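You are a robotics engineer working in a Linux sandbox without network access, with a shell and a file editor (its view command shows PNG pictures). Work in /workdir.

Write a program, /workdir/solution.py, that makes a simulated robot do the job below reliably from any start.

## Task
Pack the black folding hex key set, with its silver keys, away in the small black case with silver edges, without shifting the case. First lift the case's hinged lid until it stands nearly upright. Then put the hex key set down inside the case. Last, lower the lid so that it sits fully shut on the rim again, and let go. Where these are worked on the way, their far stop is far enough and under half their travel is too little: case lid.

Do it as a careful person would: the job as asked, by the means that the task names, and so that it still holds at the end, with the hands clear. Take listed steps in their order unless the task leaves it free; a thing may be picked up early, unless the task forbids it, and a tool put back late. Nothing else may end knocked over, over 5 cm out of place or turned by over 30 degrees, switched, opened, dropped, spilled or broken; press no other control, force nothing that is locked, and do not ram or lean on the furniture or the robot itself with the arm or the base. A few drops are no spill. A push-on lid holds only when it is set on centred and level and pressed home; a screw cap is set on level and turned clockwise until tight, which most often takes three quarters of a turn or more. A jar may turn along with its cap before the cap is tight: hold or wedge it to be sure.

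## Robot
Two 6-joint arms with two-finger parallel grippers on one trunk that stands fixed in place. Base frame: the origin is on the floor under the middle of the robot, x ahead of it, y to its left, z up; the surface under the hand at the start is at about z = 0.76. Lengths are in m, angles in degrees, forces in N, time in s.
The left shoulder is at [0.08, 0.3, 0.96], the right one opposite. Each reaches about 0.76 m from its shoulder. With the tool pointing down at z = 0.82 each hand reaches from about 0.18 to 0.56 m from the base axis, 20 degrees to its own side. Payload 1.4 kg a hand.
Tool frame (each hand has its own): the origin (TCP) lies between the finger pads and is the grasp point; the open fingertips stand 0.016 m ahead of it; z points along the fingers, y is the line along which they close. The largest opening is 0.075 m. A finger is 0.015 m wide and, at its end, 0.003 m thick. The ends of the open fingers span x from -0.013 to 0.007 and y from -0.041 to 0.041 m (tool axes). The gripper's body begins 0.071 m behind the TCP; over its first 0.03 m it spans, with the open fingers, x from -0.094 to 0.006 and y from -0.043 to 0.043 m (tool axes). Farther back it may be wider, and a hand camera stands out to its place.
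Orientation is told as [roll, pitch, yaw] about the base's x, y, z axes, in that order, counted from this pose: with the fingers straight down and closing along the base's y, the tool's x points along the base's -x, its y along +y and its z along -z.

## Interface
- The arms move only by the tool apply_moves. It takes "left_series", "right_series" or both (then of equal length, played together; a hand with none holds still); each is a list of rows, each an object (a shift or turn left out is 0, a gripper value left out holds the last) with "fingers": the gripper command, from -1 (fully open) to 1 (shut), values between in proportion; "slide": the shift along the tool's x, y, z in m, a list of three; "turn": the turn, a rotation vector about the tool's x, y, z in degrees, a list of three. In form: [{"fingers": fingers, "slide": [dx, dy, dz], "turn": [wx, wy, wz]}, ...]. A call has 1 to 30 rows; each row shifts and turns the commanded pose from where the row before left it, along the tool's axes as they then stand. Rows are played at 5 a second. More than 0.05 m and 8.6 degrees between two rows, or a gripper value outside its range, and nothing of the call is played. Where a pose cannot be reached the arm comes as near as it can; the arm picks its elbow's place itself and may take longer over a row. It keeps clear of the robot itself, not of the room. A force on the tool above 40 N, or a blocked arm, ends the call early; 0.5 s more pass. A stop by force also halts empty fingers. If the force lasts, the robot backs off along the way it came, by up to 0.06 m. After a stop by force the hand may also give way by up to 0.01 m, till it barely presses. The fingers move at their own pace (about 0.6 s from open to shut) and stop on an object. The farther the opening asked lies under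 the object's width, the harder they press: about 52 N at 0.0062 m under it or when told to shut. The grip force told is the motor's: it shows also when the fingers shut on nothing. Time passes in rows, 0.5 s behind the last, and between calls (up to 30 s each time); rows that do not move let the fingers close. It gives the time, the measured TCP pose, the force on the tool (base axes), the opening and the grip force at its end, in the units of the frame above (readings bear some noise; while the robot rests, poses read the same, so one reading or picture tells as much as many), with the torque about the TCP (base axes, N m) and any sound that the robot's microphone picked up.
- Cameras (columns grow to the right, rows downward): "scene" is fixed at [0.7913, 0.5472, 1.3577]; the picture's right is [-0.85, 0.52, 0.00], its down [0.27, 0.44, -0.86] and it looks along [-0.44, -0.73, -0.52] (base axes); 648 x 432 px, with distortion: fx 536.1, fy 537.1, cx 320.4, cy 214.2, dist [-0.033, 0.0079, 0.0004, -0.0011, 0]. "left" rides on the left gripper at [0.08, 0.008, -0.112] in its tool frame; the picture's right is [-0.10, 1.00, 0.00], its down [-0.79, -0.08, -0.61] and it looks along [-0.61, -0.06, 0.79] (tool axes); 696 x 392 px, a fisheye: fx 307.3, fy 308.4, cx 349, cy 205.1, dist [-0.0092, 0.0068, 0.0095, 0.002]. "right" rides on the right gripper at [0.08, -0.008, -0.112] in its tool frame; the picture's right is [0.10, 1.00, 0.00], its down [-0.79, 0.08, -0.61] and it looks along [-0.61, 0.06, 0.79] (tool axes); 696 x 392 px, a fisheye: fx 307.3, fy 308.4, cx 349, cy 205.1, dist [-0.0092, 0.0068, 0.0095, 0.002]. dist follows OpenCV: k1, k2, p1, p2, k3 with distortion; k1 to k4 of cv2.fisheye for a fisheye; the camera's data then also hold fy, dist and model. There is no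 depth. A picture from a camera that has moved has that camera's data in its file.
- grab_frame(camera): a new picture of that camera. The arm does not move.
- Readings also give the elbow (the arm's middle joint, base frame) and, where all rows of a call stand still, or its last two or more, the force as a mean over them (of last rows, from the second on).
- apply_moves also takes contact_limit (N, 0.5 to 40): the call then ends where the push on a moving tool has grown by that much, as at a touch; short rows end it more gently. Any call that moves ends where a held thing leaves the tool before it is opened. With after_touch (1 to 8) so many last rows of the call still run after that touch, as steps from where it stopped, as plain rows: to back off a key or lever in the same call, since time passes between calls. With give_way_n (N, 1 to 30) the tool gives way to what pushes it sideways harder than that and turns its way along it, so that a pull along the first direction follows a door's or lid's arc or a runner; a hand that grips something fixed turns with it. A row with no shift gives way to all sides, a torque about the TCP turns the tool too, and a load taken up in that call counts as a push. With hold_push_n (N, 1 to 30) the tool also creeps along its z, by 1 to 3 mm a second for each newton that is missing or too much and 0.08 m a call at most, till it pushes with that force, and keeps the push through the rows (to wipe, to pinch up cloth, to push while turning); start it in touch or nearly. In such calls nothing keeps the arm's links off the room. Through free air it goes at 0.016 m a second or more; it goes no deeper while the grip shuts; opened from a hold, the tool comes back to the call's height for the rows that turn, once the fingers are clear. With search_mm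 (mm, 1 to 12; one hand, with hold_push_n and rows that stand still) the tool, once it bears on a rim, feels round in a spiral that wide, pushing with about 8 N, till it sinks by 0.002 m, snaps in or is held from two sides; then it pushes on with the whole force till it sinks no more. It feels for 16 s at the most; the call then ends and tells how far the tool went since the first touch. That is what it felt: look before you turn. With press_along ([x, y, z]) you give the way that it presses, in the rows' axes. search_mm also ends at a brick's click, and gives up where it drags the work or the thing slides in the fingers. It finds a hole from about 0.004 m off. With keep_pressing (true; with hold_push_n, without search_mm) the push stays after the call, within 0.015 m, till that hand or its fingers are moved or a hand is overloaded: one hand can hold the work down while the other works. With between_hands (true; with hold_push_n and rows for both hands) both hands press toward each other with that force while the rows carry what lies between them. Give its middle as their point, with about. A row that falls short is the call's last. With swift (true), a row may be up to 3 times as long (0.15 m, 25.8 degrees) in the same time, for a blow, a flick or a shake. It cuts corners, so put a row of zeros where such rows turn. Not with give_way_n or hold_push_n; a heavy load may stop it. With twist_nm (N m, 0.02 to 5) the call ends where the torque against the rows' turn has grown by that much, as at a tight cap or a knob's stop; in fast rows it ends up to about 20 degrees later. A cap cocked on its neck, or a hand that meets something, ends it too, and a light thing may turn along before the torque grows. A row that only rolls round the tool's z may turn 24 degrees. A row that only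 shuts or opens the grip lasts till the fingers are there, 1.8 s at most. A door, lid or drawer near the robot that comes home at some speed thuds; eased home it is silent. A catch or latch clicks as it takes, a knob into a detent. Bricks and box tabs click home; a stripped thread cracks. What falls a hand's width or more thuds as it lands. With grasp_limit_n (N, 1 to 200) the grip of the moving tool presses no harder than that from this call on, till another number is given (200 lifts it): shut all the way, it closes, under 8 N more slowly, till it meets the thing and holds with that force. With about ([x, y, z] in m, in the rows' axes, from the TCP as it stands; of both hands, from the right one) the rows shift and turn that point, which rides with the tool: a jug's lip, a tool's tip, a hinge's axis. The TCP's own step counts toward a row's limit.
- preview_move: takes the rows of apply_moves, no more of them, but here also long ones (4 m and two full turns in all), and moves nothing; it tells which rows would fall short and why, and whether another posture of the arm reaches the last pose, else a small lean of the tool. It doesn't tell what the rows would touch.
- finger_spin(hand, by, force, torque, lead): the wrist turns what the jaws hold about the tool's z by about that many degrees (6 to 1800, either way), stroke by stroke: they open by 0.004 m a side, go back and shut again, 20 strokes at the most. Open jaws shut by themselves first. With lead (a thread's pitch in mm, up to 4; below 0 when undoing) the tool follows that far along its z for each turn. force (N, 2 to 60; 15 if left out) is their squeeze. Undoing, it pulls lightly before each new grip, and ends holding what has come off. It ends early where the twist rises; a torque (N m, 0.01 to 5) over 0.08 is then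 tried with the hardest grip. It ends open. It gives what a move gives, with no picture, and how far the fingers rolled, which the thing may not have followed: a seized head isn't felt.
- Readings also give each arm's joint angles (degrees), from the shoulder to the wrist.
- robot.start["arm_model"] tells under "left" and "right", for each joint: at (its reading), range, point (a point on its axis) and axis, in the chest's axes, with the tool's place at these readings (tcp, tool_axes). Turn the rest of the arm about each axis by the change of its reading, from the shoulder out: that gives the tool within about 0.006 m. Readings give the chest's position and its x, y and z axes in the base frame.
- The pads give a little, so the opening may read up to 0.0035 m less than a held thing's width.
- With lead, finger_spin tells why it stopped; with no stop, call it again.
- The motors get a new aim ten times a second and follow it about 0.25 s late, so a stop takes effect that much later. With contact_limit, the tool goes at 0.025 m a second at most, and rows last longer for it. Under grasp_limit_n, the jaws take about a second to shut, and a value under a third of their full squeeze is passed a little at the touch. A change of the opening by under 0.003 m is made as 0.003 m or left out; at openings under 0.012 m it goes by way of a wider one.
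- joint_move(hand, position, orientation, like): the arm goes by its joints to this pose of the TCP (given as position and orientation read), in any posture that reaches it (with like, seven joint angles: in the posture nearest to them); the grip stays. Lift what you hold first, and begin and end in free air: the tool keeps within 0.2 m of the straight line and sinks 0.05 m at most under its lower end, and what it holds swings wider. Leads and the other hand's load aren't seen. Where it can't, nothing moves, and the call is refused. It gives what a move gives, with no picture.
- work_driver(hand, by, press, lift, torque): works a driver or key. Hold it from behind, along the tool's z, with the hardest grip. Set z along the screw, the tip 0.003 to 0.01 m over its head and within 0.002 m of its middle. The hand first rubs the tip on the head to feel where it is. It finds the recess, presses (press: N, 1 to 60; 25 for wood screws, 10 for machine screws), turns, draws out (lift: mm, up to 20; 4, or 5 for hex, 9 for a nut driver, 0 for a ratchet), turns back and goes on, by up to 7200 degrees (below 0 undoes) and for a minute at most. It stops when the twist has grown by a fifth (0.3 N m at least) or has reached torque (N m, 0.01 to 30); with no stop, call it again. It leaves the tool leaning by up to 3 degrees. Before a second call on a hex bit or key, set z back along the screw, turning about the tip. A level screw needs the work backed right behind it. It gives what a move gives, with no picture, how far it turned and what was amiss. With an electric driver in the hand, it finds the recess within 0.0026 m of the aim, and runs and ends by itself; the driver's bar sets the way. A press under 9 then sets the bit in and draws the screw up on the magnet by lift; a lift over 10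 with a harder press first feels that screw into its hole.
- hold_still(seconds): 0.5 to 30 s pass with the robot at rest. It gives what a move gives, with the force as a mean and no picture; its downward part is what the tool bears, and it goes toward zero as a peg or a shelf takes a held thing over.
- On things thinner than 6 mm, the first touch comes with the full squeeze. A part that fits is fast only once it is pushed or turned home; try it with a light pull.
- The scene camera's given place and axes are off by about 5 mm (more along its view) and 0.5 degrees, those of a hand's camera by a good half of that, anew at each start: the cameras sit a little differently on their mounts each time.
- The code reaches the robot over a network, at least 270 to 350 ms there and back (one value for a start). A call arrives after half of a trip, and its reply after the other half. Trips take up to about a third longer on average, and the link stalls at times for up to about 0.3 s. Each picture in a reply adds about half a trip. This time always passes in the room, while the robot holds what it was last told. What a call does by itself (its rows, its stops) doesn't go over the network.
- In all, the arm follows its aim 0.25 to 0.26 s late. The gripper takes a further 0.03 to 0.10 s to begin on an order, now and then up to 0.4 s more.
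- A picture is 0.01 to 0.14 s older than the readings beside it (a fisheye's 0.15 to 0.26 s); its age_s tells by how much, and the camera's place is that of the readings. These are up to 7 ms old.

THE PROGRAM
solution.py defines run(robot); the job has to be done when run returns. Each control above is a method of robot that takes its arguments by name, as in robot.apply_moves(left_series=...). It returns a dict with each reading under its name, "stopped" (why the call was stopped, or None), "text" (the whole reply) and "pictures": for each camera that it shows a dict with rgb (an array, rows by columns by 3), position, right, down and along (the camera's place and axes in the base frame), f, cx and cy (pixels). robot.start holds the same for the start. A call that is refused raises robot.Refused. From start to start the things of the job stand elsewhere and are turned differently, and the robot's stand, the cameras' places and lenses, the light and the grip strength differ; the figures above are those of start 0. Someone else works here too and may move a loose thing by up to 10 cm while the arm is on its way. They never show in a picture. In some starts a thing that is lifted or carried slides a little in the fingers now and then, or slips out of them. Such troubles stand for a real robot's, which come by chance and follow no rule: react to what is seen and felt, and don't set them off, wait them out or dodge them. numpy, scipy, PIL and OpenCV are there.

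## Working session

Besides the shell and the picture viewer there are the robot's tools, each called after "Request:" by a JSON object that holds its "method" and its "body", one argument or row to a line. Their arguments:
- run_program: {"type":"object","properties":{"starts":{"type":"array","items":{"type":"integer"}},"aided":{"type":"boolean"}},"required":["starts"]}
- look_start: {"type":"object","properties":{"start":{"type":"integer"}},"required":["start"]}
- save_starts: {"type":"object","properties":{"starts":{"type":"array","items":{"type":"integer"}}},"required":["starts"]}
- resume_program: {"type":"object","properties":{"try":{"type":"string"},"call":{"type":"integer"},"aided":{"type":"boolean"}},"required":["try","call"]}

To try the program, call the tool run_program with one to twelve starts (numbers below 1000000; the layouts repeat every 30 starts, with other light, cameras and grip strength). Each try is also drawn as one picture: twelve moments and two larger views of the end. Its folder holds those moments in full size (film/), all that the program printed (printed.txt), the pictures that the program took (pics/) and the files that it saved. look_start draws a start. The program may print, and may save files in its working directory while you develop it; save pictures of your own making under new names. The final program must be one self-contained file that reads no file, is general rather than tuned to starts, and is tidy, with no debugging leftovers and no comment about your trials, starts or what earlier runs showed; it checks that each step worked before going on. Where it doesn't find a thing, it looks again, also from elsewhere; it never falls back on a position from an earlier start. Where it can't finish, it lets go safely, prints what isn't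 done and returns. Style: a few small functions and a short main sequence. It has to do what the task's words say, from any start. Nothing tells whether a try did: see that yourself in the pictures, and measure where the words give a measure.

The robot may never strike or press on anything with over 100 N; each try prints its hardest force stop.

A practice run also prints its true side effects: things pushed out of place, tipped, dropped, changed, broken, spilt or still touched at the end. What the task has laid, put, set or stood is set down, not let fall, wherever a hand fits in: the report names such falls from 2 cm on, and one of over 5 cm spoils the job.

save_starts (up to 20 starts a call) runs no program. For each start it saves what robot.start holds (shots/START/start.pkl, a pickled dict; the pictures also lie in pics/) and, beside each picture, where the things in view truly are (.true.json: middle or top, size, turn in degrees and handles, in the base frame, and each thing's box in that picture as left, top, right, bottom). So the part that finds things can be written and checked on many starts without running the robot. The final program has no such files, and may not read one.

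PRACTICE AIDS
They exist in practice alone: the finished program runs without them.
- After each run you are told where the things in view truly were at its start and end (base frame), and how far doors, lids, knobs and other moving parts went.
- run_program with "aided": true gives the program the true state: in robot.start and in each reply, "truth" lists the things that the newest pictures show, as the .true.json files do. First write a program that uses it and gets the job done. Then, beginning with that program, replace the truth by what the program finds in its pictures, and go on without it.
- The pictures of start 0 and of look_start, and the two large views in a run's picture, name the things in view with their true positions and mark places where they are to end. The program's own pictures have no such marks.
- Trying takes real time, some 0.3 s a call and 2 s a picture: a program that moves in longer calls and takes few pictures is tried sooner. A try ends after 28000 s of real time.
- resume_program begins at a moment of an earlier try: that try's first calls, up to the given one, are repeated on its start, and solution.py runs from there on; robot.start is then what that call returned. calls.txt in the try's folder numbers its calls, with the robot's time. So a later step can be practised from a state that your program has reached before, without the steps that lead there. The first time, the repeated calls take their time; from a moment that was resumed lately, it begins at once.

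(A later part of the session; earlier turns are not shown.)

```bash
cd /workdir; ls; ls dev runs; cat dev/p1.py
```

```text
dev
pics
runs
shots
solution.py
start0
viz
dev:
arm.py
build.py
common.py
dbg.py
dims0.pkl
dims1.pkl
e1.py
e2.py
e3.py
e4.py
find.py
fing.pkl
fing2.pkl
kin.py
lay.py
lib0.py
models.py
mont.py
ov.py
p1.py
p2.py
p3.py
t1.pkl
t1.py
t2.py
t3.py
t4.py
t5.py
t6.py
t7.py
t8.py
t9.py
vis.py

runs:
003_start16
004_start16
005_start14
006_start22
007_start21
008_start21
009_start3
010_start13
010_start18
011_start50
011_start8
012_start21
012_start23
"""Opens the small case, sets the hex key set down inside it and shuts the lid.

Things are found by fitting edge models to the pictures. Each contact is planned for the hand that reaches it best,
measured again with that hand's camera just before the touch, and checked afterwards.
"""
import warnings

import cv2
import numpy as np
from numpy.linalg import inv, norm
from scipy.linalg import eigvalsh
from scipy.ndimage import map_coordinates
from scipy.spatial import ConvexHull
from scipy.spatial.transform import Rotation

X, Y, Z = np.eye(3)
TABLE, CLUTTER = 0.76, 0.83


class Setback(Exception):
    """One attempt at a step went wrong; the step can be tried again."""


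class Unfinished(Exception):
    """The job cannot be completed."""


# ---------------------------------------------------------------- geometry

def unit(v):
    return v / (norm(v, axis=-1, keepdims=True) + 1e-12)


def rot(axis, degrees=1.0):
    v = np.asarray(axis, float) * np.asarray(degrees, float)[..., None]
    return Rotation.from_rotvec(v.reshape(-1, 3), degrees=True).as_matrix().reshape(v.shape + (3,))


def turn_of(R):
    return Rotation.from_matrix(R).as_rotvec(degrees=True)


def frame(R=np.eye(3), p=(0, 0, 0)):
    R, p = np.asarray(R), np.asarray(p)
    T = np.zeros(np.broadcast_shapes(R.shape[:-2], p.shape[:-1]) + (4, 4))
    T[..., :3, :3], T[..., :3, 3], T[..., 3, 3] = R, p, 1
    return T


def shift(p):
    return frame(p=p)


def about(R, point):
    return frame(R, point - R @ point)


def place(T, points):
    return points @ np.swapaxes(T[..., :3, :3], -1, -2) + T[..., None, :3, 3]


def grid(*axes):
    return np.stack(np.meshgrid(*axes, indexing='ij'), -1).reshape(-1, len(axes)).astype(float)


def over(value):
    return np.maximum(value, 0)


def cheapest(cost, low, high, count):
    """The numbers between low and high with the least cost: random samples, then ever closer ones round the best."""
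    rng, low, high = np.random.default_rng(0), np.array(low, float), np.array(high, float)
    x = rng.uniform(low, high, (count, len(low)))
    for spread in (0.1, 0.06, 0.04, 0.02, 0.01, 0.005, 0):
        costs = np.concatenate([cost(part) for part in np.array_split(x, len(x) // 2000 + 1)])
        best = x[costs.argsort()[:count // 100]]
        noise = rng.normal(0, spread, (20 * len(best), len(low))) * (high - low)
        x = np.r_[best, np.clip(np.repeat(best, 20, 0) + noise, low, high)]
    return costs.min(), best[0]


# ---------------------------------------------------------------- edge models in pictures

AIR, BLACK, METAL, GREY, HIDDEN = range(5)


class Solid:
    """A convex part: its bounding planes, and points and directions along its edges."""

    def __init__(self, look, *corners):
        corners = np.concatenate(corners)
        self.look, self.planes = look, np.unique(ConvexHull(corners).equations.round(6), axis=0)
        on = np.abs(corners @ self.planes[:, :3].T + self.planes[:, 3]) < 1e-5
        points, along = [], []
        for i, j in zip(*np.nonzero(np.triu(on.astype(int) @ on.T >= 2, 1))):
            edge = corners[j] - corners[i]
            n = int(norm(edge) / 0.004) + 1
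            points += [corners[i] + edge * (k + 0.5) / n for k in range(n)]
            along += [unit(edge)] * n
        self.points, self.along = np.array(points), np.array(along)

    def hit(self, origin, rays):
        """How far along each ray the part is met; 9 where it is missed."""
        slope = rays @ self.planes[:, :3].T + 1e-12
        t = -(self.planes[:, :3] @ origin + self.planes[:, 3]) / slope
        enter, leave = np.where(slope < 0, t, 0).max(1), np.where(slope > 0, t, 9).min(1)
        return np.where(enter < leave, enter, 9)


class Picture:
    """A picture as two planes: red, in which black parts stand out, and red less blue, in which grey ones do."""

    def __init__(self, data):
        self.data = data
        self.pose = frame(np.stack([data[k] for k in ('right', 'down', 'along')], 1), data['position'])
        rgb = cv2.GaussianBlur(data['rgb'].astype(np.float32), (0, 0), 0.7)
        self.planes = np.stack([rgb[..., 0], over(rgb[..., 0] - rgb[..., 2])])

    @property
    def eye(self):
        return self.pose[:3, 3]

    def pixel(self, points):
        x, y, z = np.moveaxis((points - self.eye) @ self.pose[:3, :3], -1, 0)
        c, r = self.data, np.hypot(x, y) + 1e-9
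        if c['model'] == 'fisheye':
            a, terms = np.minimum(np.arctan2(r, z), 1.5), c['dist']
        else:
            a, terms = np.minimum(r / np.maximum(z, 1e-6), 1.5), c['dist'][:2]
        scale = a * np.polyval([*terms[::-1], 1], a * a) / r
        return np.stack([c['cx'] + c['f'] * x * scale, c['cy'] + c['fy'] * y * scale], -1)

    def inside(self, uv):
        c = self.data
        framed = ((uv > 3) & (uv < np.array(c['rgb'].shape[1::-1]) - 4)).all(-1)
        return framed & (np.hypot(uv[..., 0] - c['cx'], uv[..., 1] - c['cy']) < 1.08 * c['f'])

    def value(self, plane, uv, order=1):
        return map_coordinates(self.planes, np.broadcast_arrays(plane, uv[..., 1], uv[..., 0]), order=order, mode='nearest')


class Outline:
    """The edges of a scene, a list of (solids, pose), that show in a picture as a step from dark to light."""

    def __init__(self, pic, scene, count=9999):
        parts = [(g, s, T, inv(T)) for g, (solids, T) in enumerate(scene) for s in solids]
        drawn = [part for part in parts if part[1].look != HIDDEN]
        group = np.concatenate([[g] * len(s.points) for g, s, _, _ in drawn])
        rays = np.concatenate([place(T, s.points) for _, s, T, _ in drawn]) - pic.eye
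        along = np.concatenate([s.along @ T[:3, :3].T for _, s, T, _ in drawn])
        reach = norm(rays, axis=1)
        across = unit(np.cross(along, rays)) * reach[:, None] / pic.data['f']
        fan = np.concatenate([rays + k * across for k in (-1.7, -0.3, 0.3, 1.7, 0)])
        hits = np.stack([s.hit(place(back, pic.eye)[0], fan @ back[:3, :3].T) for _, s, _, back in parts])
        depth, first = hits.min(0).reshape(5, -1), hits.argmin(0).reshape(5, -1)
        looks = np.where(depth < 9, np.array([s.look for _, s, _, _ in parts])[first], AIR)[:4]
        black = (looks[1:3] == BLACK).any(0)
        dark = looks == np.where(black, BLACK, GREY)
        shown = (dark[0] == dark[1]) & (dark[1] != dark[2]) & (dark[2] == dark[3]) & (black | (looks == AIR).any(0))
        shown &= (looks != HIDDEN).all(0) & (depth[4] > 1 - 0.002 / reach) & pic.inside(pic.pixel(rays + pic.eye))
        shown &= shown.cumsum() % max(1, shown.sum() // count) == 0
        ends = pic.eye + np.stack([rays, rays + across * np.where(dark[1], 1, -1)[:, None]], 1)
        self.pic, self.plane, self.size = pic, np.where(black, 0, 1)[shown], shown.sum()
        self.local = [place(inv(T), ends[shown & (group == g)].reshape(-1, 3)) for g, (_, T) in enumerate(scene)]

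    def pixels(self, scene):
        """Where the edges lie for other poses of the scene, and the way to their lighter side."""
        uv = self.pic.pixel(np.concatenate([place(T, p) for (_, T), p in zip(scene, self.local) if len(p)], -2))
        return uv[..., ::2, :], unit(uv[..., 1::2, :] - uv[..., ::2, :])

    def contrast(self, scene, *steps):
        uv, normal = self.pixels(scene)
        dark, light = (np.stack([self.pic.value(self.plane, uv + side * k * normal, 0) for k in steps]) for side in (-1, 1))
        return (np.clip((light - dark) / (light + dark + 25), -0.2, 0.5) * self.pic.inside(uv)).mean((0, -1))

    def offsets(self, uv, normal, span):
        """For each edge point: how far along its normal the picture's step lies, and how clear it is."""
        t = np.arange(-span - 2, span + 2.1, 0.5)
        line = self.pic.value(self.plane[:, None], uv[:, None] + t[:, None] * normal[:, None])
        rise, level, t = line[:, 4:] - line[:, :-4], line[:, 4:] + line[:, :-4] + 25, t[3:-3]
        peak = (rise[:, 1:-1] >= rise[:, :-2]) & (rise[:, 1:-1] >= rise[:, 2:])
        clear = np.minimum(rise / level, 0.3)[:, 1:-1] / 0.3 * peak
        n, i = np.arange(len(uv)), (clear * np.exp(-0.7 * (t / span) ** 2)).argmax(1)
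        a, b, c = rise[n, i], rise[n, i + 1], rise[n, i + 2]
        return t[i] + 0.25 * np.clip((a - c) / (a - 2 * b + c - 1e-6), -1, 1), np.clip(clear[n, i] * 2 - 0.4, 0, 1)


def fit(pic, model, prior, sigma, start, spans):
    """Adjusts the numbers of model(numbers) till its edges lie on the picture's. Gives a score and the numbers.

    The score is the share of edges found; it is low unless they are found in both directions of the picture.
    """
    x, sigma = np.array(start, float), np.asarray(sigma, float)
    for span in spans:
        edges = Outline(pic, model(x))
        if edges.size < 20:
            return 0.0, x
        uv, normal = edges.pixels(model(x))
        offset, clear = edges.offsets(uv, normal, span)
        J = ((edges.pixels(model(x + 0.01 * np.diag(sigma)))[0] - uv) * normal).sum(-1).T * 100
        step, pull = np.zeros(len(x)), (prior - x) / np.where(sigma > 0, sigma, np.inf)
        for scale in (0.6, 0.4, 0.3, 0.3):
            w = 0.3 * clear / (1 + ((offset - J @ step) / (scale * span)) ** 2) ** 2
            step = np.linalg.solve(J.T * w @ J + np.eye(len(x)), J.T * w @ offset + pull)
        x += step * sigma
    found = clear * np.exp(-((offset - J @ step) / 1.5) ** 2)
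    ways = normal.T * np.where(edges.plane, 0.4, 1)
    shares = eigvalsh(ways * found @ normal + 0.5 * np.eye(2), ways @ normal + np.eye(2))
    return float(np.sqrt(shares.prod())), x


def best_fit(pic, model, prior, sigma, starts, spans=(14, 10, 7, 5, 3, 2)):
    return max((fit(pic, model, prior, sigma, x, spans) for x in starts), key=lambda result: result[0])


def peaks(scores, tries, apart, count):
    found = []
    for _ in range(count):
        found.append(tries[scores.argmax()])
        scores = np.where((np.abs(tries - found[-1]) < apart).all(1), -9, scores)
    return found


# ---------------------------------------------------------------- the things
# The case's x runs along the hinge, its y from the front to the hinge; both things have their origin under their middle.

RIM, LID_TOP, FLOOR = 0.09, 0.11, 0.004
HALF = np.array([0.0675, 0.0376])
HINGE = np.array([0, 0.038, RIM])
KEYS_MIDDLE = np.array([0, 0, 0.0095])


def strip(i, j, heights):
    corners = HALF + [(-0.009, 0.0001), (0.0001, -0.009), (0.0018, 0.0018)]
    return Solid(METAL, [(i * x, j * y, z) for x, y in corners for z in heights])


def slab(look, heights, wider=0.0):
    return Solid(look, grid(*np.outer(HALF + wider, [-1, 1]), heights))


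def side_plate(s):
    outline = [(-0.046, 0.003), (-0.043, 0), (0.042, 0), (0.047, 0.005), (0.047, 0.0135), (0.042, 0.0185), (-0.043, 0.0185), (-0.046, 0.0155)]
    return Solid(BLACK, [(x, s * y, z) for x, z in outline for y in (0.0113, 0.0154)])


BODY = [slab(BLACK, (0, RIM + 0.0001))] + [strip(i, j, (0, RIM)) for i in (-1, 1) for j in (-1, 1)]
LID = [slab(BLACK, (RIM - 0.0001, 0.105)), slab(METAL, (0.105, LID_TOP), 0.0003), slab(GREY, (LID_TOP, LID_TOP + 0.0001), 0.0003),
       Solid(GREY, grid((-0.05, -0.03), (-0.0415, -0.0377), (0.1, 0.1127))), strip(-1, -1, (RIM, 0.105)), strip(1, -1, (RIM, 0.105))]
KEYS = [side_plate(-1), side_plate(1), Solid(BLACK, grid((-0.0395, 0.0415), (-0.0144, 0.0144), (0, 0.0025))),
        Solid(METAL, grid([0.0434], (-0.0095, 0.0095), (0.006, 0.0173)), grid([-0.009], [0.0095], (0.0295, 0.0325)),
              grid([-0.029], [-0.0095], (0.02, 0.025)))]


def hinged(angle):
    return about(rot(-X, angle), HINGE)


def rolled(angle):
    """The hex key set as it lies when it is rolled about its long axis."""
    return shift(0.006 * np.abs(np.sin(np.radians(angle)))[..., None] * Z) @ about(rot(X, angle), KEYS_MIDDLE)


class Thing:
    """What is known of a thing. Its angle is that of the lid, or the roll of the hex key set."""

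    def __init__(self, name, parts, size, height, angle_doubt):
        self.name, self.parts, self.size, self.height, self.angle_doubt = name, parts, size, height, angle_doubt
        self.place, self.yaw, self.angle, self.angles = None, 0.0, 0.0, [0]

    @property
    def pose(self):
        return frame(rot(Z, self.yaw), self.place)

    def model(self, pivot, mask):
        """The scene for the numbers: place (3), yaw, the camera's error as a turn about the pivot (3), angle."""
        return lambda x: self.parts(about(rot(x[..., 4:7]), pivot) @ frame(rot(Z, x[..., 3]), x[..., :3]), x[..., 7]) + mask

    def search(self, pic, angle, doubt, mask):
        """Tries every place and yaw where the picture shows something black on the wooden top."""
        model, pitch, turn = self.model(pic.eye, mask), 0.003 + 0.025 * self.size, np.eye(8)[3]
        spots = grid(np.arange(0.2, 0.85, pitch), np.arange(-0.45, 0.45, pitch), [TABLE], *[[0]] * 4, [angle])
        uv, (red, warm) = pic.pixel(spots[:, :3] + 0.3 * self.size * Z), pic.planes
        wood = ((warm > 0.25 * red) & (red > 0.5 * np.median(red))).astype(np.float32)
        likely = cv2.erode(red, np.ones((int(self.size * 300),) * 2)) < 0.3 * np.median(red) + 15
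        likely &= cv2.blur(wood, (int(self.size * 1000) + 30,) * 2) > 0.25
        spots = spots[pic.inside(uv) & (map_coordinates(likely, uv.T[::-1], order=0) > 0)]
        if not len(spots):
            return 0.0, None
        spots[:, 3] = np.degrees(np.arctan2(*(spots[:, :2] - pic.eye[:2]).T[::-1]))
        middle = spots[norm(pic.pixel(spots[:, :3]) - [pic.data['cx'], 0.7 * pic.data['cy']], axis=1).argmin()]
        turns, scores = np.arange(0, 360, 9)[:, None] * turn, []
        for t in turns:
            edges = Outline(pic, model(middle + t), 40)
            scores.append(edges.contrast(model(spots + t), pitch * 550) if edges.size else np.zeros(len(spots)))
        starts = peaks(np.concatenate(scores), np.concatenate(spots + turns[:, None]), [0.02, 0.02, 1, 25, 1, 1, 1, 1], 12)
        sigma = [0.02, 0.02, 0.002, 15, doubt, doubt, doubt, self.angle_doubt * (angle > 0)]
        return max((fit(pic, model, x, sigma, x, (6, 4, 3, 2)) for s in starts for x in (s, s + 180 * turn)), key=lambda result: result[0])
```

```bash
cd /workdir; cat dev/p2.py
```

```text
# ---------------------------------------------------------------- the arms
# Joints are base, shoulder, elbow (0 when stretched), wrist pitch, wrist yaw and roll.

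UPPER, FORE, LINK, HAND, OFFSET = 0.264, 0.2522, 0.074, 0.1663, 0.044
LOWEST, HIGHEST = np.array([[-100, -60, 10, -84, -84, -113], [100, 110, 140, 84, 84, 113]])
STICK = np.array([0.19, 0.66, 0.36, 0.28, 0.3, 0.25])
PARKED = np.array([0, -40, 105, 45, 0, 0.0])
SHOULDER = np.eye(6)[1]
WIDE = 0.075


def to_joints(root, T):
    """The joint angles for tool poses. Beyond the arm's reach the elbow's angle is negative."""
    x, z = T[..., :3, 0], T[..., :3, 2]
    w = T[..., :3, 3] - OFFSET * x - HAND * z - root
    out = unit(w * [1, 1, 0])
    pitch = np.arctan2(-z[..., 2], (z * out).sum(-1))
    r, h = (w * out).sum(-1) - LINK * np.cos(pitch) - 0.02, w[..., 2] + LINK * np.sin(pitch)
    stretch = (r * r + h * h - UPPER ** 2 - FORE ** 2) / (2 * UPPER * FORE)
    elbow = np.arccos(np.clip(stretch, -1, 1)) - over(stretch - 1)
    shoulder = np.arctan2(r, h) - np.arctan2(FORE * np.sin(elbow), UPPER + FORE * np.cos(elbow))
    down = -np.sin(pitch)[..., None] * out - np.cos(pitch)[..., None] * Z
    yaw = np.arcsin(np.clip((z * np.cross(Z, out)).sum(-1), -1, 1))
    roll = np.arctan2((x * np.cross(z, down)).sum(-1), (x * down).sum(-1))
    wrist = pitch - shoulder - elbow + np.radians(76.24)
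    return np.degrees(np.stack([np.arctan2(w[..., 1], w[..., 0]), shoulder, elbow, wrist, yaw, roll], -1))


def to_pose(root, q):
    base, shoulder, elbow, pitch, yaw, roll = np.moveaxis(q, -1, 0)
    return (frame(rot(Z, base), root) @ frame(rot(Y, shoulder), 0.02 * X) @ frame(rot(Y, elbow), UPPER * Z)
            @ frame(rot(Y, pitch + 13.76), FORE * Z) @ frame(rot(X, -yaw), LINK * Z) @ frame(rot(Z, roll)) @ shift([OFFSET, 0, HAND]))


def strain(q):
    """A cost that is small for easy postures, and 10 or more beyond the joints' limits."""
    beyond = (over(LOWEST - q) + over(q - HIGHEST)).sum(-1)
    near = (over(1 - np.minimum(q - LOWEST, HIGHEST - q) / [9, 9, 25, 9, 9, 9]) ** 2).sum(-1)
    return near + 0.2 * (q[..., 4] / 90) ** 2 + 10 * (beyond > 0) + beyond


def hand_points(gap):
    """Points on the fingers, the gripper's body, its motor and its camera, in the tool's frame."""
    fingers = [(x, s * (gap / 2 + np.interp(-z, [-0.016, 0.015, 0.052], [0.003, 0.007, 0.021])), z)
               for z in np.linspace(0.016, -0.062, 10) for x in np.linspace(0.007, z - 0.024, 2 + int((0.02 - z) / 0.025)) for s in (-1, 1)]
    body = grid(np.linspace(-0.094, 0.006, 5), np.linspace(-0.043, 0.043, 5), (-0.071, -0.1))
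    body = body[(np.abs(body[:, 0] + 0.044) > 0.04) | (np.abs(body[:, 1]) > 0.04)]
    motor = np.concatenate(rot(Z, np.arange(0, 360, 45))[:, None] @ grid([0.033], [0], (-0.125, -0.155, -0.19))[..., None])[..., 0] - OFFSET * X
    return np.r_[fingers, body, motor, grid((0.063, 0.105), (-0.025, 0.025), (-0.1, -0.145)), grid((0.02, 0.04), [0], [-0.12])]


def finger(s):
    tip = grid((0.0073, -0.0042), (-s * 0.0004, s * 0.0022), [0.0131])
    middle = grid((0.0078, -0.033), (s * 0.0008, s * 0.0069), [-0.015])
    return [Solid(BLACK, tip, middle), Solid(BLACK, middle, grid((0.0085, -0.075), (s * 0.0008, s * 0.0216), [-0.052]))]


FINGERS = {s: finger(s) for s in (-1, 1)}
FINGER_MASKS = {s: [Solid(HIDDEN, grid((0.01, -0.012), (-s * 0.003, s * 0.006), [0.018]), grid((0.01, -0.09), (-s * 0.003, s * 0.024), (-0.052, -0.07)))]
                for s in (-1, 1)}
BODY_MASK = [Solid(HIDDEN, grid((-0.1, 0.012), (-0.07, 0.07), (-0.2, -0.045)))]
KEYS_MASK = [Solid(HIDDEN, grid((-0.051, 0.051), (-0.019, 0.019), (-0.003, 0.03)))]
KEYS_POINTS = np.r_[grid(np.linspace(-0.046, 0.046, 9), (-0.0155, 0.0155), (0, 0.019)), [(-0.009, 0.01, 0.033), (-0.03, -0.01, 0.026)]]


class Hand:
    """One arm. It keeps what its camera has shown of its errors: the camera's mount and the twist of the whole hand."""

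    def __init__(self, robot, name):
        self.robot, self.name, self.side = robot, name, 1 if name == 'left' else -1
        self.root = np.array(robot.start['chest position']) + [0.06, 0.3 * self.side, 0]
        self.note(robot.start)
        self.aim, self.lag, self.way = self.read, np.zeros(6), np.zeros(6)
        self.twist, self.doubt = np.eye(3), 3.0
        self.mount = inv(self.pose()) @ Picture(robot.start['pictures'][name]).pose
        self.given_mount, self.mount_score = self.mount, 0.4
        self.load = None  # the pose of the hex key set in the tool's frame, while it is held

    def note(self, reply):
        base, shoulder, _, elbow, pitch, yaw, roll = reply[self.name + '_joint angles']
        self.read = np.array([-self.side * base, shoulder, elbow - 13.76, pitch, self.side * (yaw - 90), -self.side * roll])
        self.gap = reply[self.name + '_finger_gap']

    def pose(self, q=None):
        T = to_pose(self.root, self.read if q is None else q)
        return frame(self.twist @ T[..., :3, :3], T[..., :3, 3])

    def joints(self, T):
        return to_joints(self.root, frame(self.twist.T @ T[..., :3, :3], T[..., :3, 3]))

    def points(self):
        own = hand_points(self.gap)
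        return own if self.load is None else np.r_[own, place(self.load, KEYS_POINTS)]

    def call(self, rows, **options):
        reply = self.robot.apply_moves(**{self.name + '_series': rows}, **options)
        self.note(reply)
        if reply['stopped']:
            self.aim, self.lag, self.way = self.read, np.zeros(6), np.zeros(6)
            raise Setback(reply['stopped'])

    def grip(self, gap, force=200):
        self.call([{'fingers': 1 - 2 * gap / WIDE}], grasp_limit_n=force)

    def jump(self, q):
        """Goes by the robot's own joint move, which also makes the commanded pose known exactly."""
        T = to_pose(self.root, q)
        angles = Rotation.from_matrix(T[:3, :3] @ rot(Y, 180)).as_euler('xyz', degrees=True)
        self.note(self.robot.joint_move(hand=self.name, position=T[:3, 3].tolist(), orientation=angles.tolist()))
        self.aim, self.lag, self.way = q, q - self.read, np.zeros(6)

    def follow(self, path, pace):
        """Moves through these joint angles, commanding each joint ahead by what its friction holds it back."""
        aims, last, rows = [self.aim], self.read, []
        for q in path:
            way = np.where(np.abs(q - last) > 0.25 * STICK, np.sign(q - last), self.way)
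            self.lag = self.lag + (way - self.way) * STICK
            count = int(max(norm((self.pose(q) - self.pose(last))[:3, 3]) / pace, norm(q - last) / (200 * pace))) + 1
            aims += list(np.linspace(last, q, count + 1)[1:] + self.lag)
            self.way, last = way, q
        poses = to_pose(self.root, np.array(aims))
        for step in inv(poses[:-1]) @ poses[1:]:
            turn = turn_of(step[:3, :3])
            count = int(max(norm(step[:3, 3]) / 0.049, norm(turn) / 8.5)) + 1
            rows += [{'slide': (step[:3, 3] @ rot(turn, k / count) / count).tolist(), 'turn': (turn / count).tolist()} for k in range(count)]
        for i in range(0, len(rows), 30):
            self.call(rows[i:i + 30])
        self.aim, self.way = aims[-1], self.way * (0.4 if pace > 0.02 else 1)
        self.lag = np.clip(self.aim - self.read, -1.5 - 2 * STICK, 1.5 + 2 * STICK)

    def move(self, T, pace=0.006, tries=1):
        """Moves straight to a pose; with more tries, corrects what is left."""
        for _ in range(tries):
            now = self.pose()
            share = np.linspace(0, 1, int(norm((T - now)[:3, 3]) / 0.02) + 2)[1:]
            poses = frame(rot(turn_of(T[:3, :3] @ now[:3, :3].T), share) @ now[:3, :3], now[:3, 3] + np.outer(share, (T - now)[:3, 3]))
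            self.follow(np.clip(self.joints(poses), LOWEST - 3, HIGHEST + 3), pace)
            if norm((T - self.pose())[:3, 3]) < 0.0017:
                return

    def picture(self):
        """A picture with the camera's pose corrected. Open fingers in it show how the camera sits on its mount."""
        pic = Picture(self.robot.grab_frame(camera=self.name)['pictures'][self.name])

        def fingers(x):
            T = pic.pose @ inv(self.given_mount) @ shift(x)
            return [(FINGERS[s], T @ shift(s * WIDE / 2 * Y)) for s in (-1, 1)] + [(BODY_MASK, T)]

        if self.gap > WIDE - 0.002:
            score, x = fit(pic, fingers, np.zeros(3), [0.003] * 3, np.zeros(3), (14, 10, 7, 5, 3, 2))
            if score > self.mount_score:
                self.mount_score, self.mount = score, shift(-x) @ self.given_mount
        pic.pose = self.pose() @ self.mount
        return pic

    def mask(self, with_load=True):
        T = self.pose()
        own = [(FINGER_MASKS[s], T @ shift(s * self.gap / 2 * Y)) for s in (-1, 1)] + [(BODY_MASK, T)]
        return own + ([(KEYS_MASK, T @ self.load)] if with_load and self.load is not None else [])

    def look(self, thing, doubt, angles, others=()):
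        """Measures a thing that lies about where it is thought to; tells whether it was seen, None if it is out of view."""
        pic = self.picture()
        model = thing.model(self.pose()[:3, 3], self.mask() + list(others))
        ray = unit(thing.place + thing.height * Z - pic.eye)
        side, steps = unit(np.cross(ray, pic.pose[:3, 1])), np.linspace(-3, 3, 29) * doubt
        moves = grid(steps, steps, [-self.doubt, 0, self.doubt])
        moves = np.c_[moves[:, :2] @ [side, np.cross(ray, side)], 0 * moves[:, 0], moves[:, 2:] * ray, 0 * moves[:, 0]]
        results = []
        for angle in angles:
            prior = np.r_[thing.place, thing.yaw, 0, 0, 0, angle]
            edges = Outline(pic, model(prior), 80)
            if edges.size >= 30:
                starts = peaks(edges.contrast(model(prior + moves), 3, 8), prior + moves, [doubt] * 3 + [99] * 5, 3 if len(angles) < 3 else 1)
                sigma = [doubt, doubt, min(doubt, 0.008), 100 * doubt + 0.5] + [self.doubt] * 3 + [thing.angle_doubt * (len(angles) > 1 or angle > 0)]
                results.append(best_fit(pic, model, prior, sigma, starts))
        if not results:
            return None
        score, x = max(results, key=lambda result: result[0])
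        if score > 0.45:
            thing.place, thing.yaw, thing.angle = x[:3], x[3], x[7]
            self.twist, self.doubt = rot(-x[4:7]) @ self.twist, 0.6
        return score > 0.45

    def look_at_load(self):
        """Measures how the hex key set sits between the fingers."""
        pic, T, mask = self.picture(), self.pose(), self.mask(with_load=False)

        def load(x):
            return shift(x[..., :3]) @ about(rot(x[..., 3:]), 0.007 * Z) @ self.load

        def model(x):
            return [(KEYS, T @ load(x))] + mask

        starts = grid((-0.006, 0, 0.006), [0], [0], [0], (-24, -12, 0, 12, 24), [0])
        score, x = best_fit(pic, model, np.zeros(6), [0.006, 0.0007, 0.004, 1.5, 12, 1], starts)
        if score > 0.35:
            self.load = load(x)
```

```bash
cd /workdir; cat dev/p3.py; cat dev/t9.py dev/common.py dev/build.py dev/dbg.py
```

```text
# ---------------------------------------------------------------- plans

OPEN, SHUT = 86.0, -3.0
PINCH_GAP, PICK_GAP, RELEASE_GAP = 0.034, 0.05, 0.039
NO_PLAN = 10


def clearance(case, points, angle):
    """How far points are from the case and its lid; negative inside them."""
    gaps = []
    for T, low, high in ((case.pose, 0, RIM), (case.pose @ hinged(angle), RIM, LID_TOP)):
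        d = np.abs(place(inv(T), points) - (low + high) / 2 * Z) - [*HALF, (high - low) / 2]
        gaps.append(norm(over(d), axis=-1) + np.minimum(d.max(-1), 0))
    return np.minimum(*gaps)


def lift_needed(case, points, margin, outside):
    """How far points, in the open case's frame, must be raised to be reached straight from above with this margin."""
    u, v = np.abs(points[..., 0]) - HALF[0], points[..., 1]
    wall = np.maximum(u, np.abs(v) - HALF[1])
    level = np.where(wall < -0.004 - margin, FLOOR, np.where(wall < 0.002 + margin, RIM + margin, outside))
    lid = (u < 0.002 + margin) & (v > HINGE[1] - 0.08 * np.cos(np.radians(case.angle)) - margin) & (v < 0.06 + margin)
    return (np.where(lid, 0.172 + margin, level) - points[..., 2]).max(-1)


def lowness(points):
    """A cost for hand points that come down among the other things on the top."""
    lowest = points[..., 2].min(-1)
    return 20 * over(CLUTTER + 0.01 - lowest) + 2000 * over(TABLE + 0.02 - lowest)


def pointing(hand, target, heading, pitch, roll):
    """Tool axes for a heading that is counted from the line from the arm's base to the target."""
    way = target - hand.root
    return rot(Z, np.degrees(np.arctan2(way[1], way[0])) + heading) @ rot(Y, 90 + pitch) @ rot(Z, roll)


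def plan_view(hand, thing, case, near):
    """Joint angles from which the hand's camera has the whole thing in view, close to the joint angles near."""
    middle, points = thing.place + (thing.height + 0.0003 * thing.angle * (thing is case)) * Z, hand.points()
    best = 0.16 + thing.size * 0.75 + 0.0005 * thing.angle * (thing is case)

    def pose(x):
        R = pointing(hand, middle, *x[..., :3].T)
        return frame(R, middle - (R @ (hand.mount[:3, 3] + x[..., 3:] * [-0.29, 0, 0.96])[..., None])[..., 0])

    def cost(x):
        q, at = hand.joints(pose(x)), place(pose(x), points)
        room = np.minimum(clearance(case, at, case.angle), at[..., 2] - CLUTTER).min(-1)
        return strain(q) + 300 * over(0.035 - room) + 15 * (x[:, 3] - best) + (norm(q - near, axis=1) / 70) ** 2 + (over(55 - x[:, 1]) / 20) ** 2

    return hand.joints(pose(cheapest(cost, [-60, 25, -100, best], [60, 88, 100, best + 0.15], 1000)[1]))


class LidWork:
    """A way to turn the lid: a point of the fingertips stays on a point of the lid, while the hand turns by a share of the lid's angle.

    The tab is pinched from its sides, or hooked from below to lift the lid; the lid's top is pushed to lower it.
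    """
    RANGES = {'pinch': ([-88, -8, -1, -0.5], [88, 8, 1, 1]),
              'hook': ([-85, -5, -113, -0.3, -1], [85, 60, 113, 0.7, 1]),
              'push': ([-85, 5, -113, -0.3, -1], [85, 90, 113, 0.7, 1])}
    OUTWARD = {'pinch': [0, -0.5, 0.7], 'hook': [0, -1, -0.2], 'push': [0, 0, 1.5]}

    def __init__(self, kind, hand, case, goal):
        self.kind, self.hand, self.case, self.start, self.goal = kind, hand, case, case.angle, goal
        self.gap = PINCH_GAP if kind == 'pinch' else 0
        self.cost, self.numbers = cheapest(self.costs, *self.RANGES[kind], 600)

    def contact(self, x):
        """The tool's axes at the start, the point of the fingertips and the point of the lid."""
        if self.kind == 'pinch':
            R = rot(Z, self.case.yaw + x[..., 1]) @ rot(X, x[..., 0]) @ rot(Y, 180) @ rot(Z, np.where(x[..., 2] < 0, -90, 90))
            return R, np.array([0.0045, 0, 0.013]), np.array([-0.04, -0.04, 0.1105])
        R = pointing(self.hand, self.case.place, x[..., 0], x[..., 1], x[..., 2])
        corner = np.where(x[..., 4:] < 0, [-0.0055, 0, 0.0135], [0.0045, 0, 0.0135])
        return R, corner, np.array([-0.04, -0.04, 0.097] if self.kind == 'hook' else [0, -0.024, 0.113])

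    def pose(self, angle, away=0.0, x=None):
        """The tool's pose at an angle of the lid, drawn back from the contact by a distance."""
        x = self.numbers if x is None else x
        R, tip, spot = self.contact(x)
        lid = self.case.pose @ hinged(angle)
        R = rot(-lid[:3, 0], x[..., 3] * (angle - self.start)) @ R
        back = unit(lid[:3, :3] @ self.OUTWARD[self.kind] - R[..., 2])
        return frame(R, place(lid, spot)[0] - (R @ tip[..., None])[..., 0] + away * back)

    def costs(self, x):
        points, first, last = hand_points(self.gap), over(self.start), over(self.goal)
        wanted = np.minimum(0.12 * norm(points - self.contact(x)[1][..., None, :], axis=-1) - 0.004, 0.008)
        costs = []
        for angle, away in [(first, 0.035), (last, 0.035)] + [(a, 0) for a in np.linspace(first, last, 5)]:
            T = self.pose(angle, away, x)
            at, axes = place(T, points), (self.case.pose @ hinged(angle))[:3, :3].T @ T[:, :3, :3]
            clash = over(wanted - clearance(self.case, at, angle)).max(-1)
            costs.append(strain(self.hand.joints(T)) + lowness(at) + 2000 * clash + self.awkward(axes, x))
        return np.max(costs, 0) + 0.5 * np.mean(costs, 0) + 0.3 * x[:, 3] ** 2

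    def awkward(self, axes, x):
        """How badly the tool's axes, given in the lid's frame, suit the contact."""
        if self.kind == 'pinch':
            corner = unit(axes[:, :, 0] + axes[:, :, 2]) @ unit(Y - Z)
            return 1.2 * (1 - corner) ** 2 + 100 * over(0.1 - corner) + 0.5 * (x[:, 1] / 8) ** 2
        if self.kind == 'hook':
            return 1.2 + 10 * over(-axes[:, 2, 2] - 0.1) ** 2 + 10 * over(-axes[:, 2, 0] - 0.1) ** 2 + 3 * over(0.6 - axes[:, 1, 2])
        return 0.4 + 2 * over(0.6 + axes[:, 2, 2]) ** 2


def plan_lid(hands, case, goal):
    """The easiest way to turn the lid to the goal, or else half way there."""
    for end in (goal, (goal + case.angle) / 2):
        works = [LidWork(kind, hand, case, end) for hand in hands for kind in ('pinch', 'hook' if goal > case.angle else 'push')]
        best = min(works, key=lambda work: work.cost)
        if best.cost < NO_PLAN:
            return best
    raise Setback('the lid is out of reach')


def grasp(x):
    """The tool in the hex key set's frame, for: the place along the set, the tilt toward an end and which way round."""
    R = rot(Y, 180 + x[..., 1]) @ rot(Z, np.where(x[..., 2] < 0, 180, 0))
    return frame(R, x[..., :1] * X + 0.0135 * Z - R @ [-0.001, 0, 0.007])


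def pick_pose(keys, x):
    """The tool for a grasp; a fourth number leans it sideways. A set that lies on its side is taken by its two other faces."""
    return keys.pose @ shift(0.022 * np.abs(np.sin(np.radians(x[..., 3:4]))) * Z) @ about(rot(X, x[..., 3]), KEYS_MIDDLE) @ grasp(x)


def pick_cost(hand, keys, case, x):
    T = pick_pose(keys, x)
    at, top = place(T, hand_points(PICK_GAP)), keys.place[2]
    blocked = over(lift_needed(case, place(inv(case.pose), at), 0.008, -1))
    sunk = over(top - at[..., 2].min(-1)) + 0.03 * over(top + 0.035 - at[:, 60:, 2].min(-1)) + over(top + 0.012 - at[:, 60:, 2].min(-1))
    reach = np.maximum(strain(hand.joints(T)), strain(hand.joints(shift(0.04 * Z) @ T)))
    return reach + 10 * (blocked > 0) + 100 * blocked + 2000 * sunk + (x[:, 3] / 20) ** 2 + 0.2 * (x[:, 0] / 0.036) ** 2


PLACINGS = [-90, -72, -100, -0.03, -0.02], [270, 72, 100, 0.03, 0.02]


def placing(case, load, x):
    """The tool when the set is as deep in the case as it gets, the tool over the rim before that, and what it costs.

    The numbers are the set's heading, slope and roll, and where its middle is in the case.
    """
    lying = frame(rot(Z, x[:, 0]) @ rot(Y, x[:, 1]) @ rot(X, x[:, 2]), x[:, 3:5] @ [X, Y]) @ shift(-KEYS_MIDDLE)
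    T = lying @ inv(load)
    keys, own = place(lying, KEYS_POINTS), place(T, hand_points(RELEASE_GAP))
    tight, easy = (np.maximum(lift_needed(case, keys, m + 0.001, 0.2), lift_needed(case, own, m, 0.04)) for m in (0.003, 0.007))
    lowest = keys[np.arange(len(x)), keys[..., 2].argmin(1)]
    fall, free_fall = tight - FLOOR - 0.01, tight + lowest[:, 2] - FLOOR
    room = HALF[0] - 0.004 + lowest[:, 0] * np.sign(lying[:, 0, 0] * x[:, 1])
    leaning = over(np.abs(x[:, 1]) - 40) / 30 * (30 * over(0.08 - room) + 4 * over(np.abs(lying[:, 1, 0]) - 0.5 * np.abs(lying[:, 0, 0])))
    cost = 60 * fall + 40 * free_fall + 400 * over(fall - 0.04) + 25 * np.minimum(easy - tight, 0.04) + leaning + 0.4 * (x[:, 2] / 90) ** 2
    down, above = (case.pose @ shift(lift[:, None] * Z) @ T for lift in (tight, np.maximum(tight, RIM + 0.012 - lowest[:, 2])))
    return down, above, cost + lowness(place(down, hand_points(RELEASE_GAP)[60:]))


def placing_cost(hand, case, load, x):
    down, above, cost = placing(case, load, x)
    return cost + np.maximum(strain(hand.joints(down)), strain(hand.joints(above)))


def plan_pick(hand, keys, case):
    """The cost and numbers of the grasp from which the set can best be put into the case."""
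    def cost(x):
        return pick_cost(hand, keys, case, x) + placing_cost(hand, case, inv(grasp(x)), x[:, 4:])

    return cheapest(cost, [-0.037, -55, -1, -22] + PLACINGS[0], [0.037, 55, 1, 22] + PLACINGS[1], 12000)


import sys,time; sys.path.insert(0,'/workdir/dev')
exec(''.join(open(f'/workdir/dev/p{i}.py').read() for i in(1,2,3)))
from common import load
np.set_printoptions(suppress=True,linewidth=200,formatter={'float':lambda v:f'{v:.3g}' if abs(v)>=1 else f'{v:.2f}'})
def setup(s):
    d,T=load(s)
    class R: start=d
    hands=[Hand(R,n) for n in('left','right')]
    case=Thing('case',None,0.135,0.055,5);keys=Thing('keys',None,0.05,0.01,0)
    for t,n in((case,'instrument case'),(keys,'folding hex key set')): t.place=np.array([*T[n]['centre'][:2],TABLE]);t.yaw=T[n]['yaw']
    return hands,case,keys
if __name__=='__main__':
  for s in range(int(sys.argv[1]),int(sys.argv[2])):
    hands,case,keys=setup(s);out=f'{s:2d}';t=time.time()
    for a,g in((0,OPEN),(84,SHUT)):
        case.angle=a
        try: w=plan_lid(hands,case,g);out+=f' |{w.kind} {w.hand.name[0]} {w.cost:.1f} {w.goal:.0f} {w.numbers[:4].round(1)}'
        except Setback: out+=' |NONE'
    print(out,f'{time.time()-t:.0f}s')
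import pickle, json, numpy as np, cv2, glob
def load(s):
    d=pickle.load(open(f'/workdir/shots/{s}/start.pkl','rb'))
    T={}
    for c in ['scene','left','right']:
        for t in json.load(open(f'/workdir/shots/{s}/pics/000_{c}.true.json'))['things']:
            T.setdefault(t['name'],dict(t)); T[t['name']]['box_'+c]=t.get('box')
    return d,T
import sys,re
out=''
for f in sys.argv[1:]:
    out+=re.sub(r'^from (vis|models|find|arm|plan|core) import \*\n','',open('/workdir/dev/'+f+'.py').read(),flags=re.M)+'\n'
open('/workdir/solution.py','w').write(out)
import pickle,warnings
warnings.simplefilter('ignore')
np.set_printoptions(precision=1,suppress=True,linewidth=200,formatter={'float':lambda v:f'{v:.1f}'})
VIEWS=[]
def truth(h,n): return next((t for t in h.reply.get('truth',[]) if t['name']==n),None)
FIRST={}
def state(h):
    c,l=truth(h,'instrument case'),truth(h,'case lid')
    if not c or not l: return '-'
    f=FIRST.setdefault('c',c)
    return f"lid {l['now']:.0f} case {(np.array(c['centre'])-f['centre'])*1000@rot(Z,f['yaw'])} yaw {c['yaw']-f['yaw']:.0f} tilt {c['tilt']}"
def seen(h,tag):
    pic,scene,q,d=h.seen
    VIEWS.append(draw(pic,scene,400,text=f'{tag} {q:.2f}'));sheet(VIEWS,4,'views.png')
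    print(tag,f'q{q:.2f}',d*[1e3,1e3,1e3,1,1,1,1,1])
```

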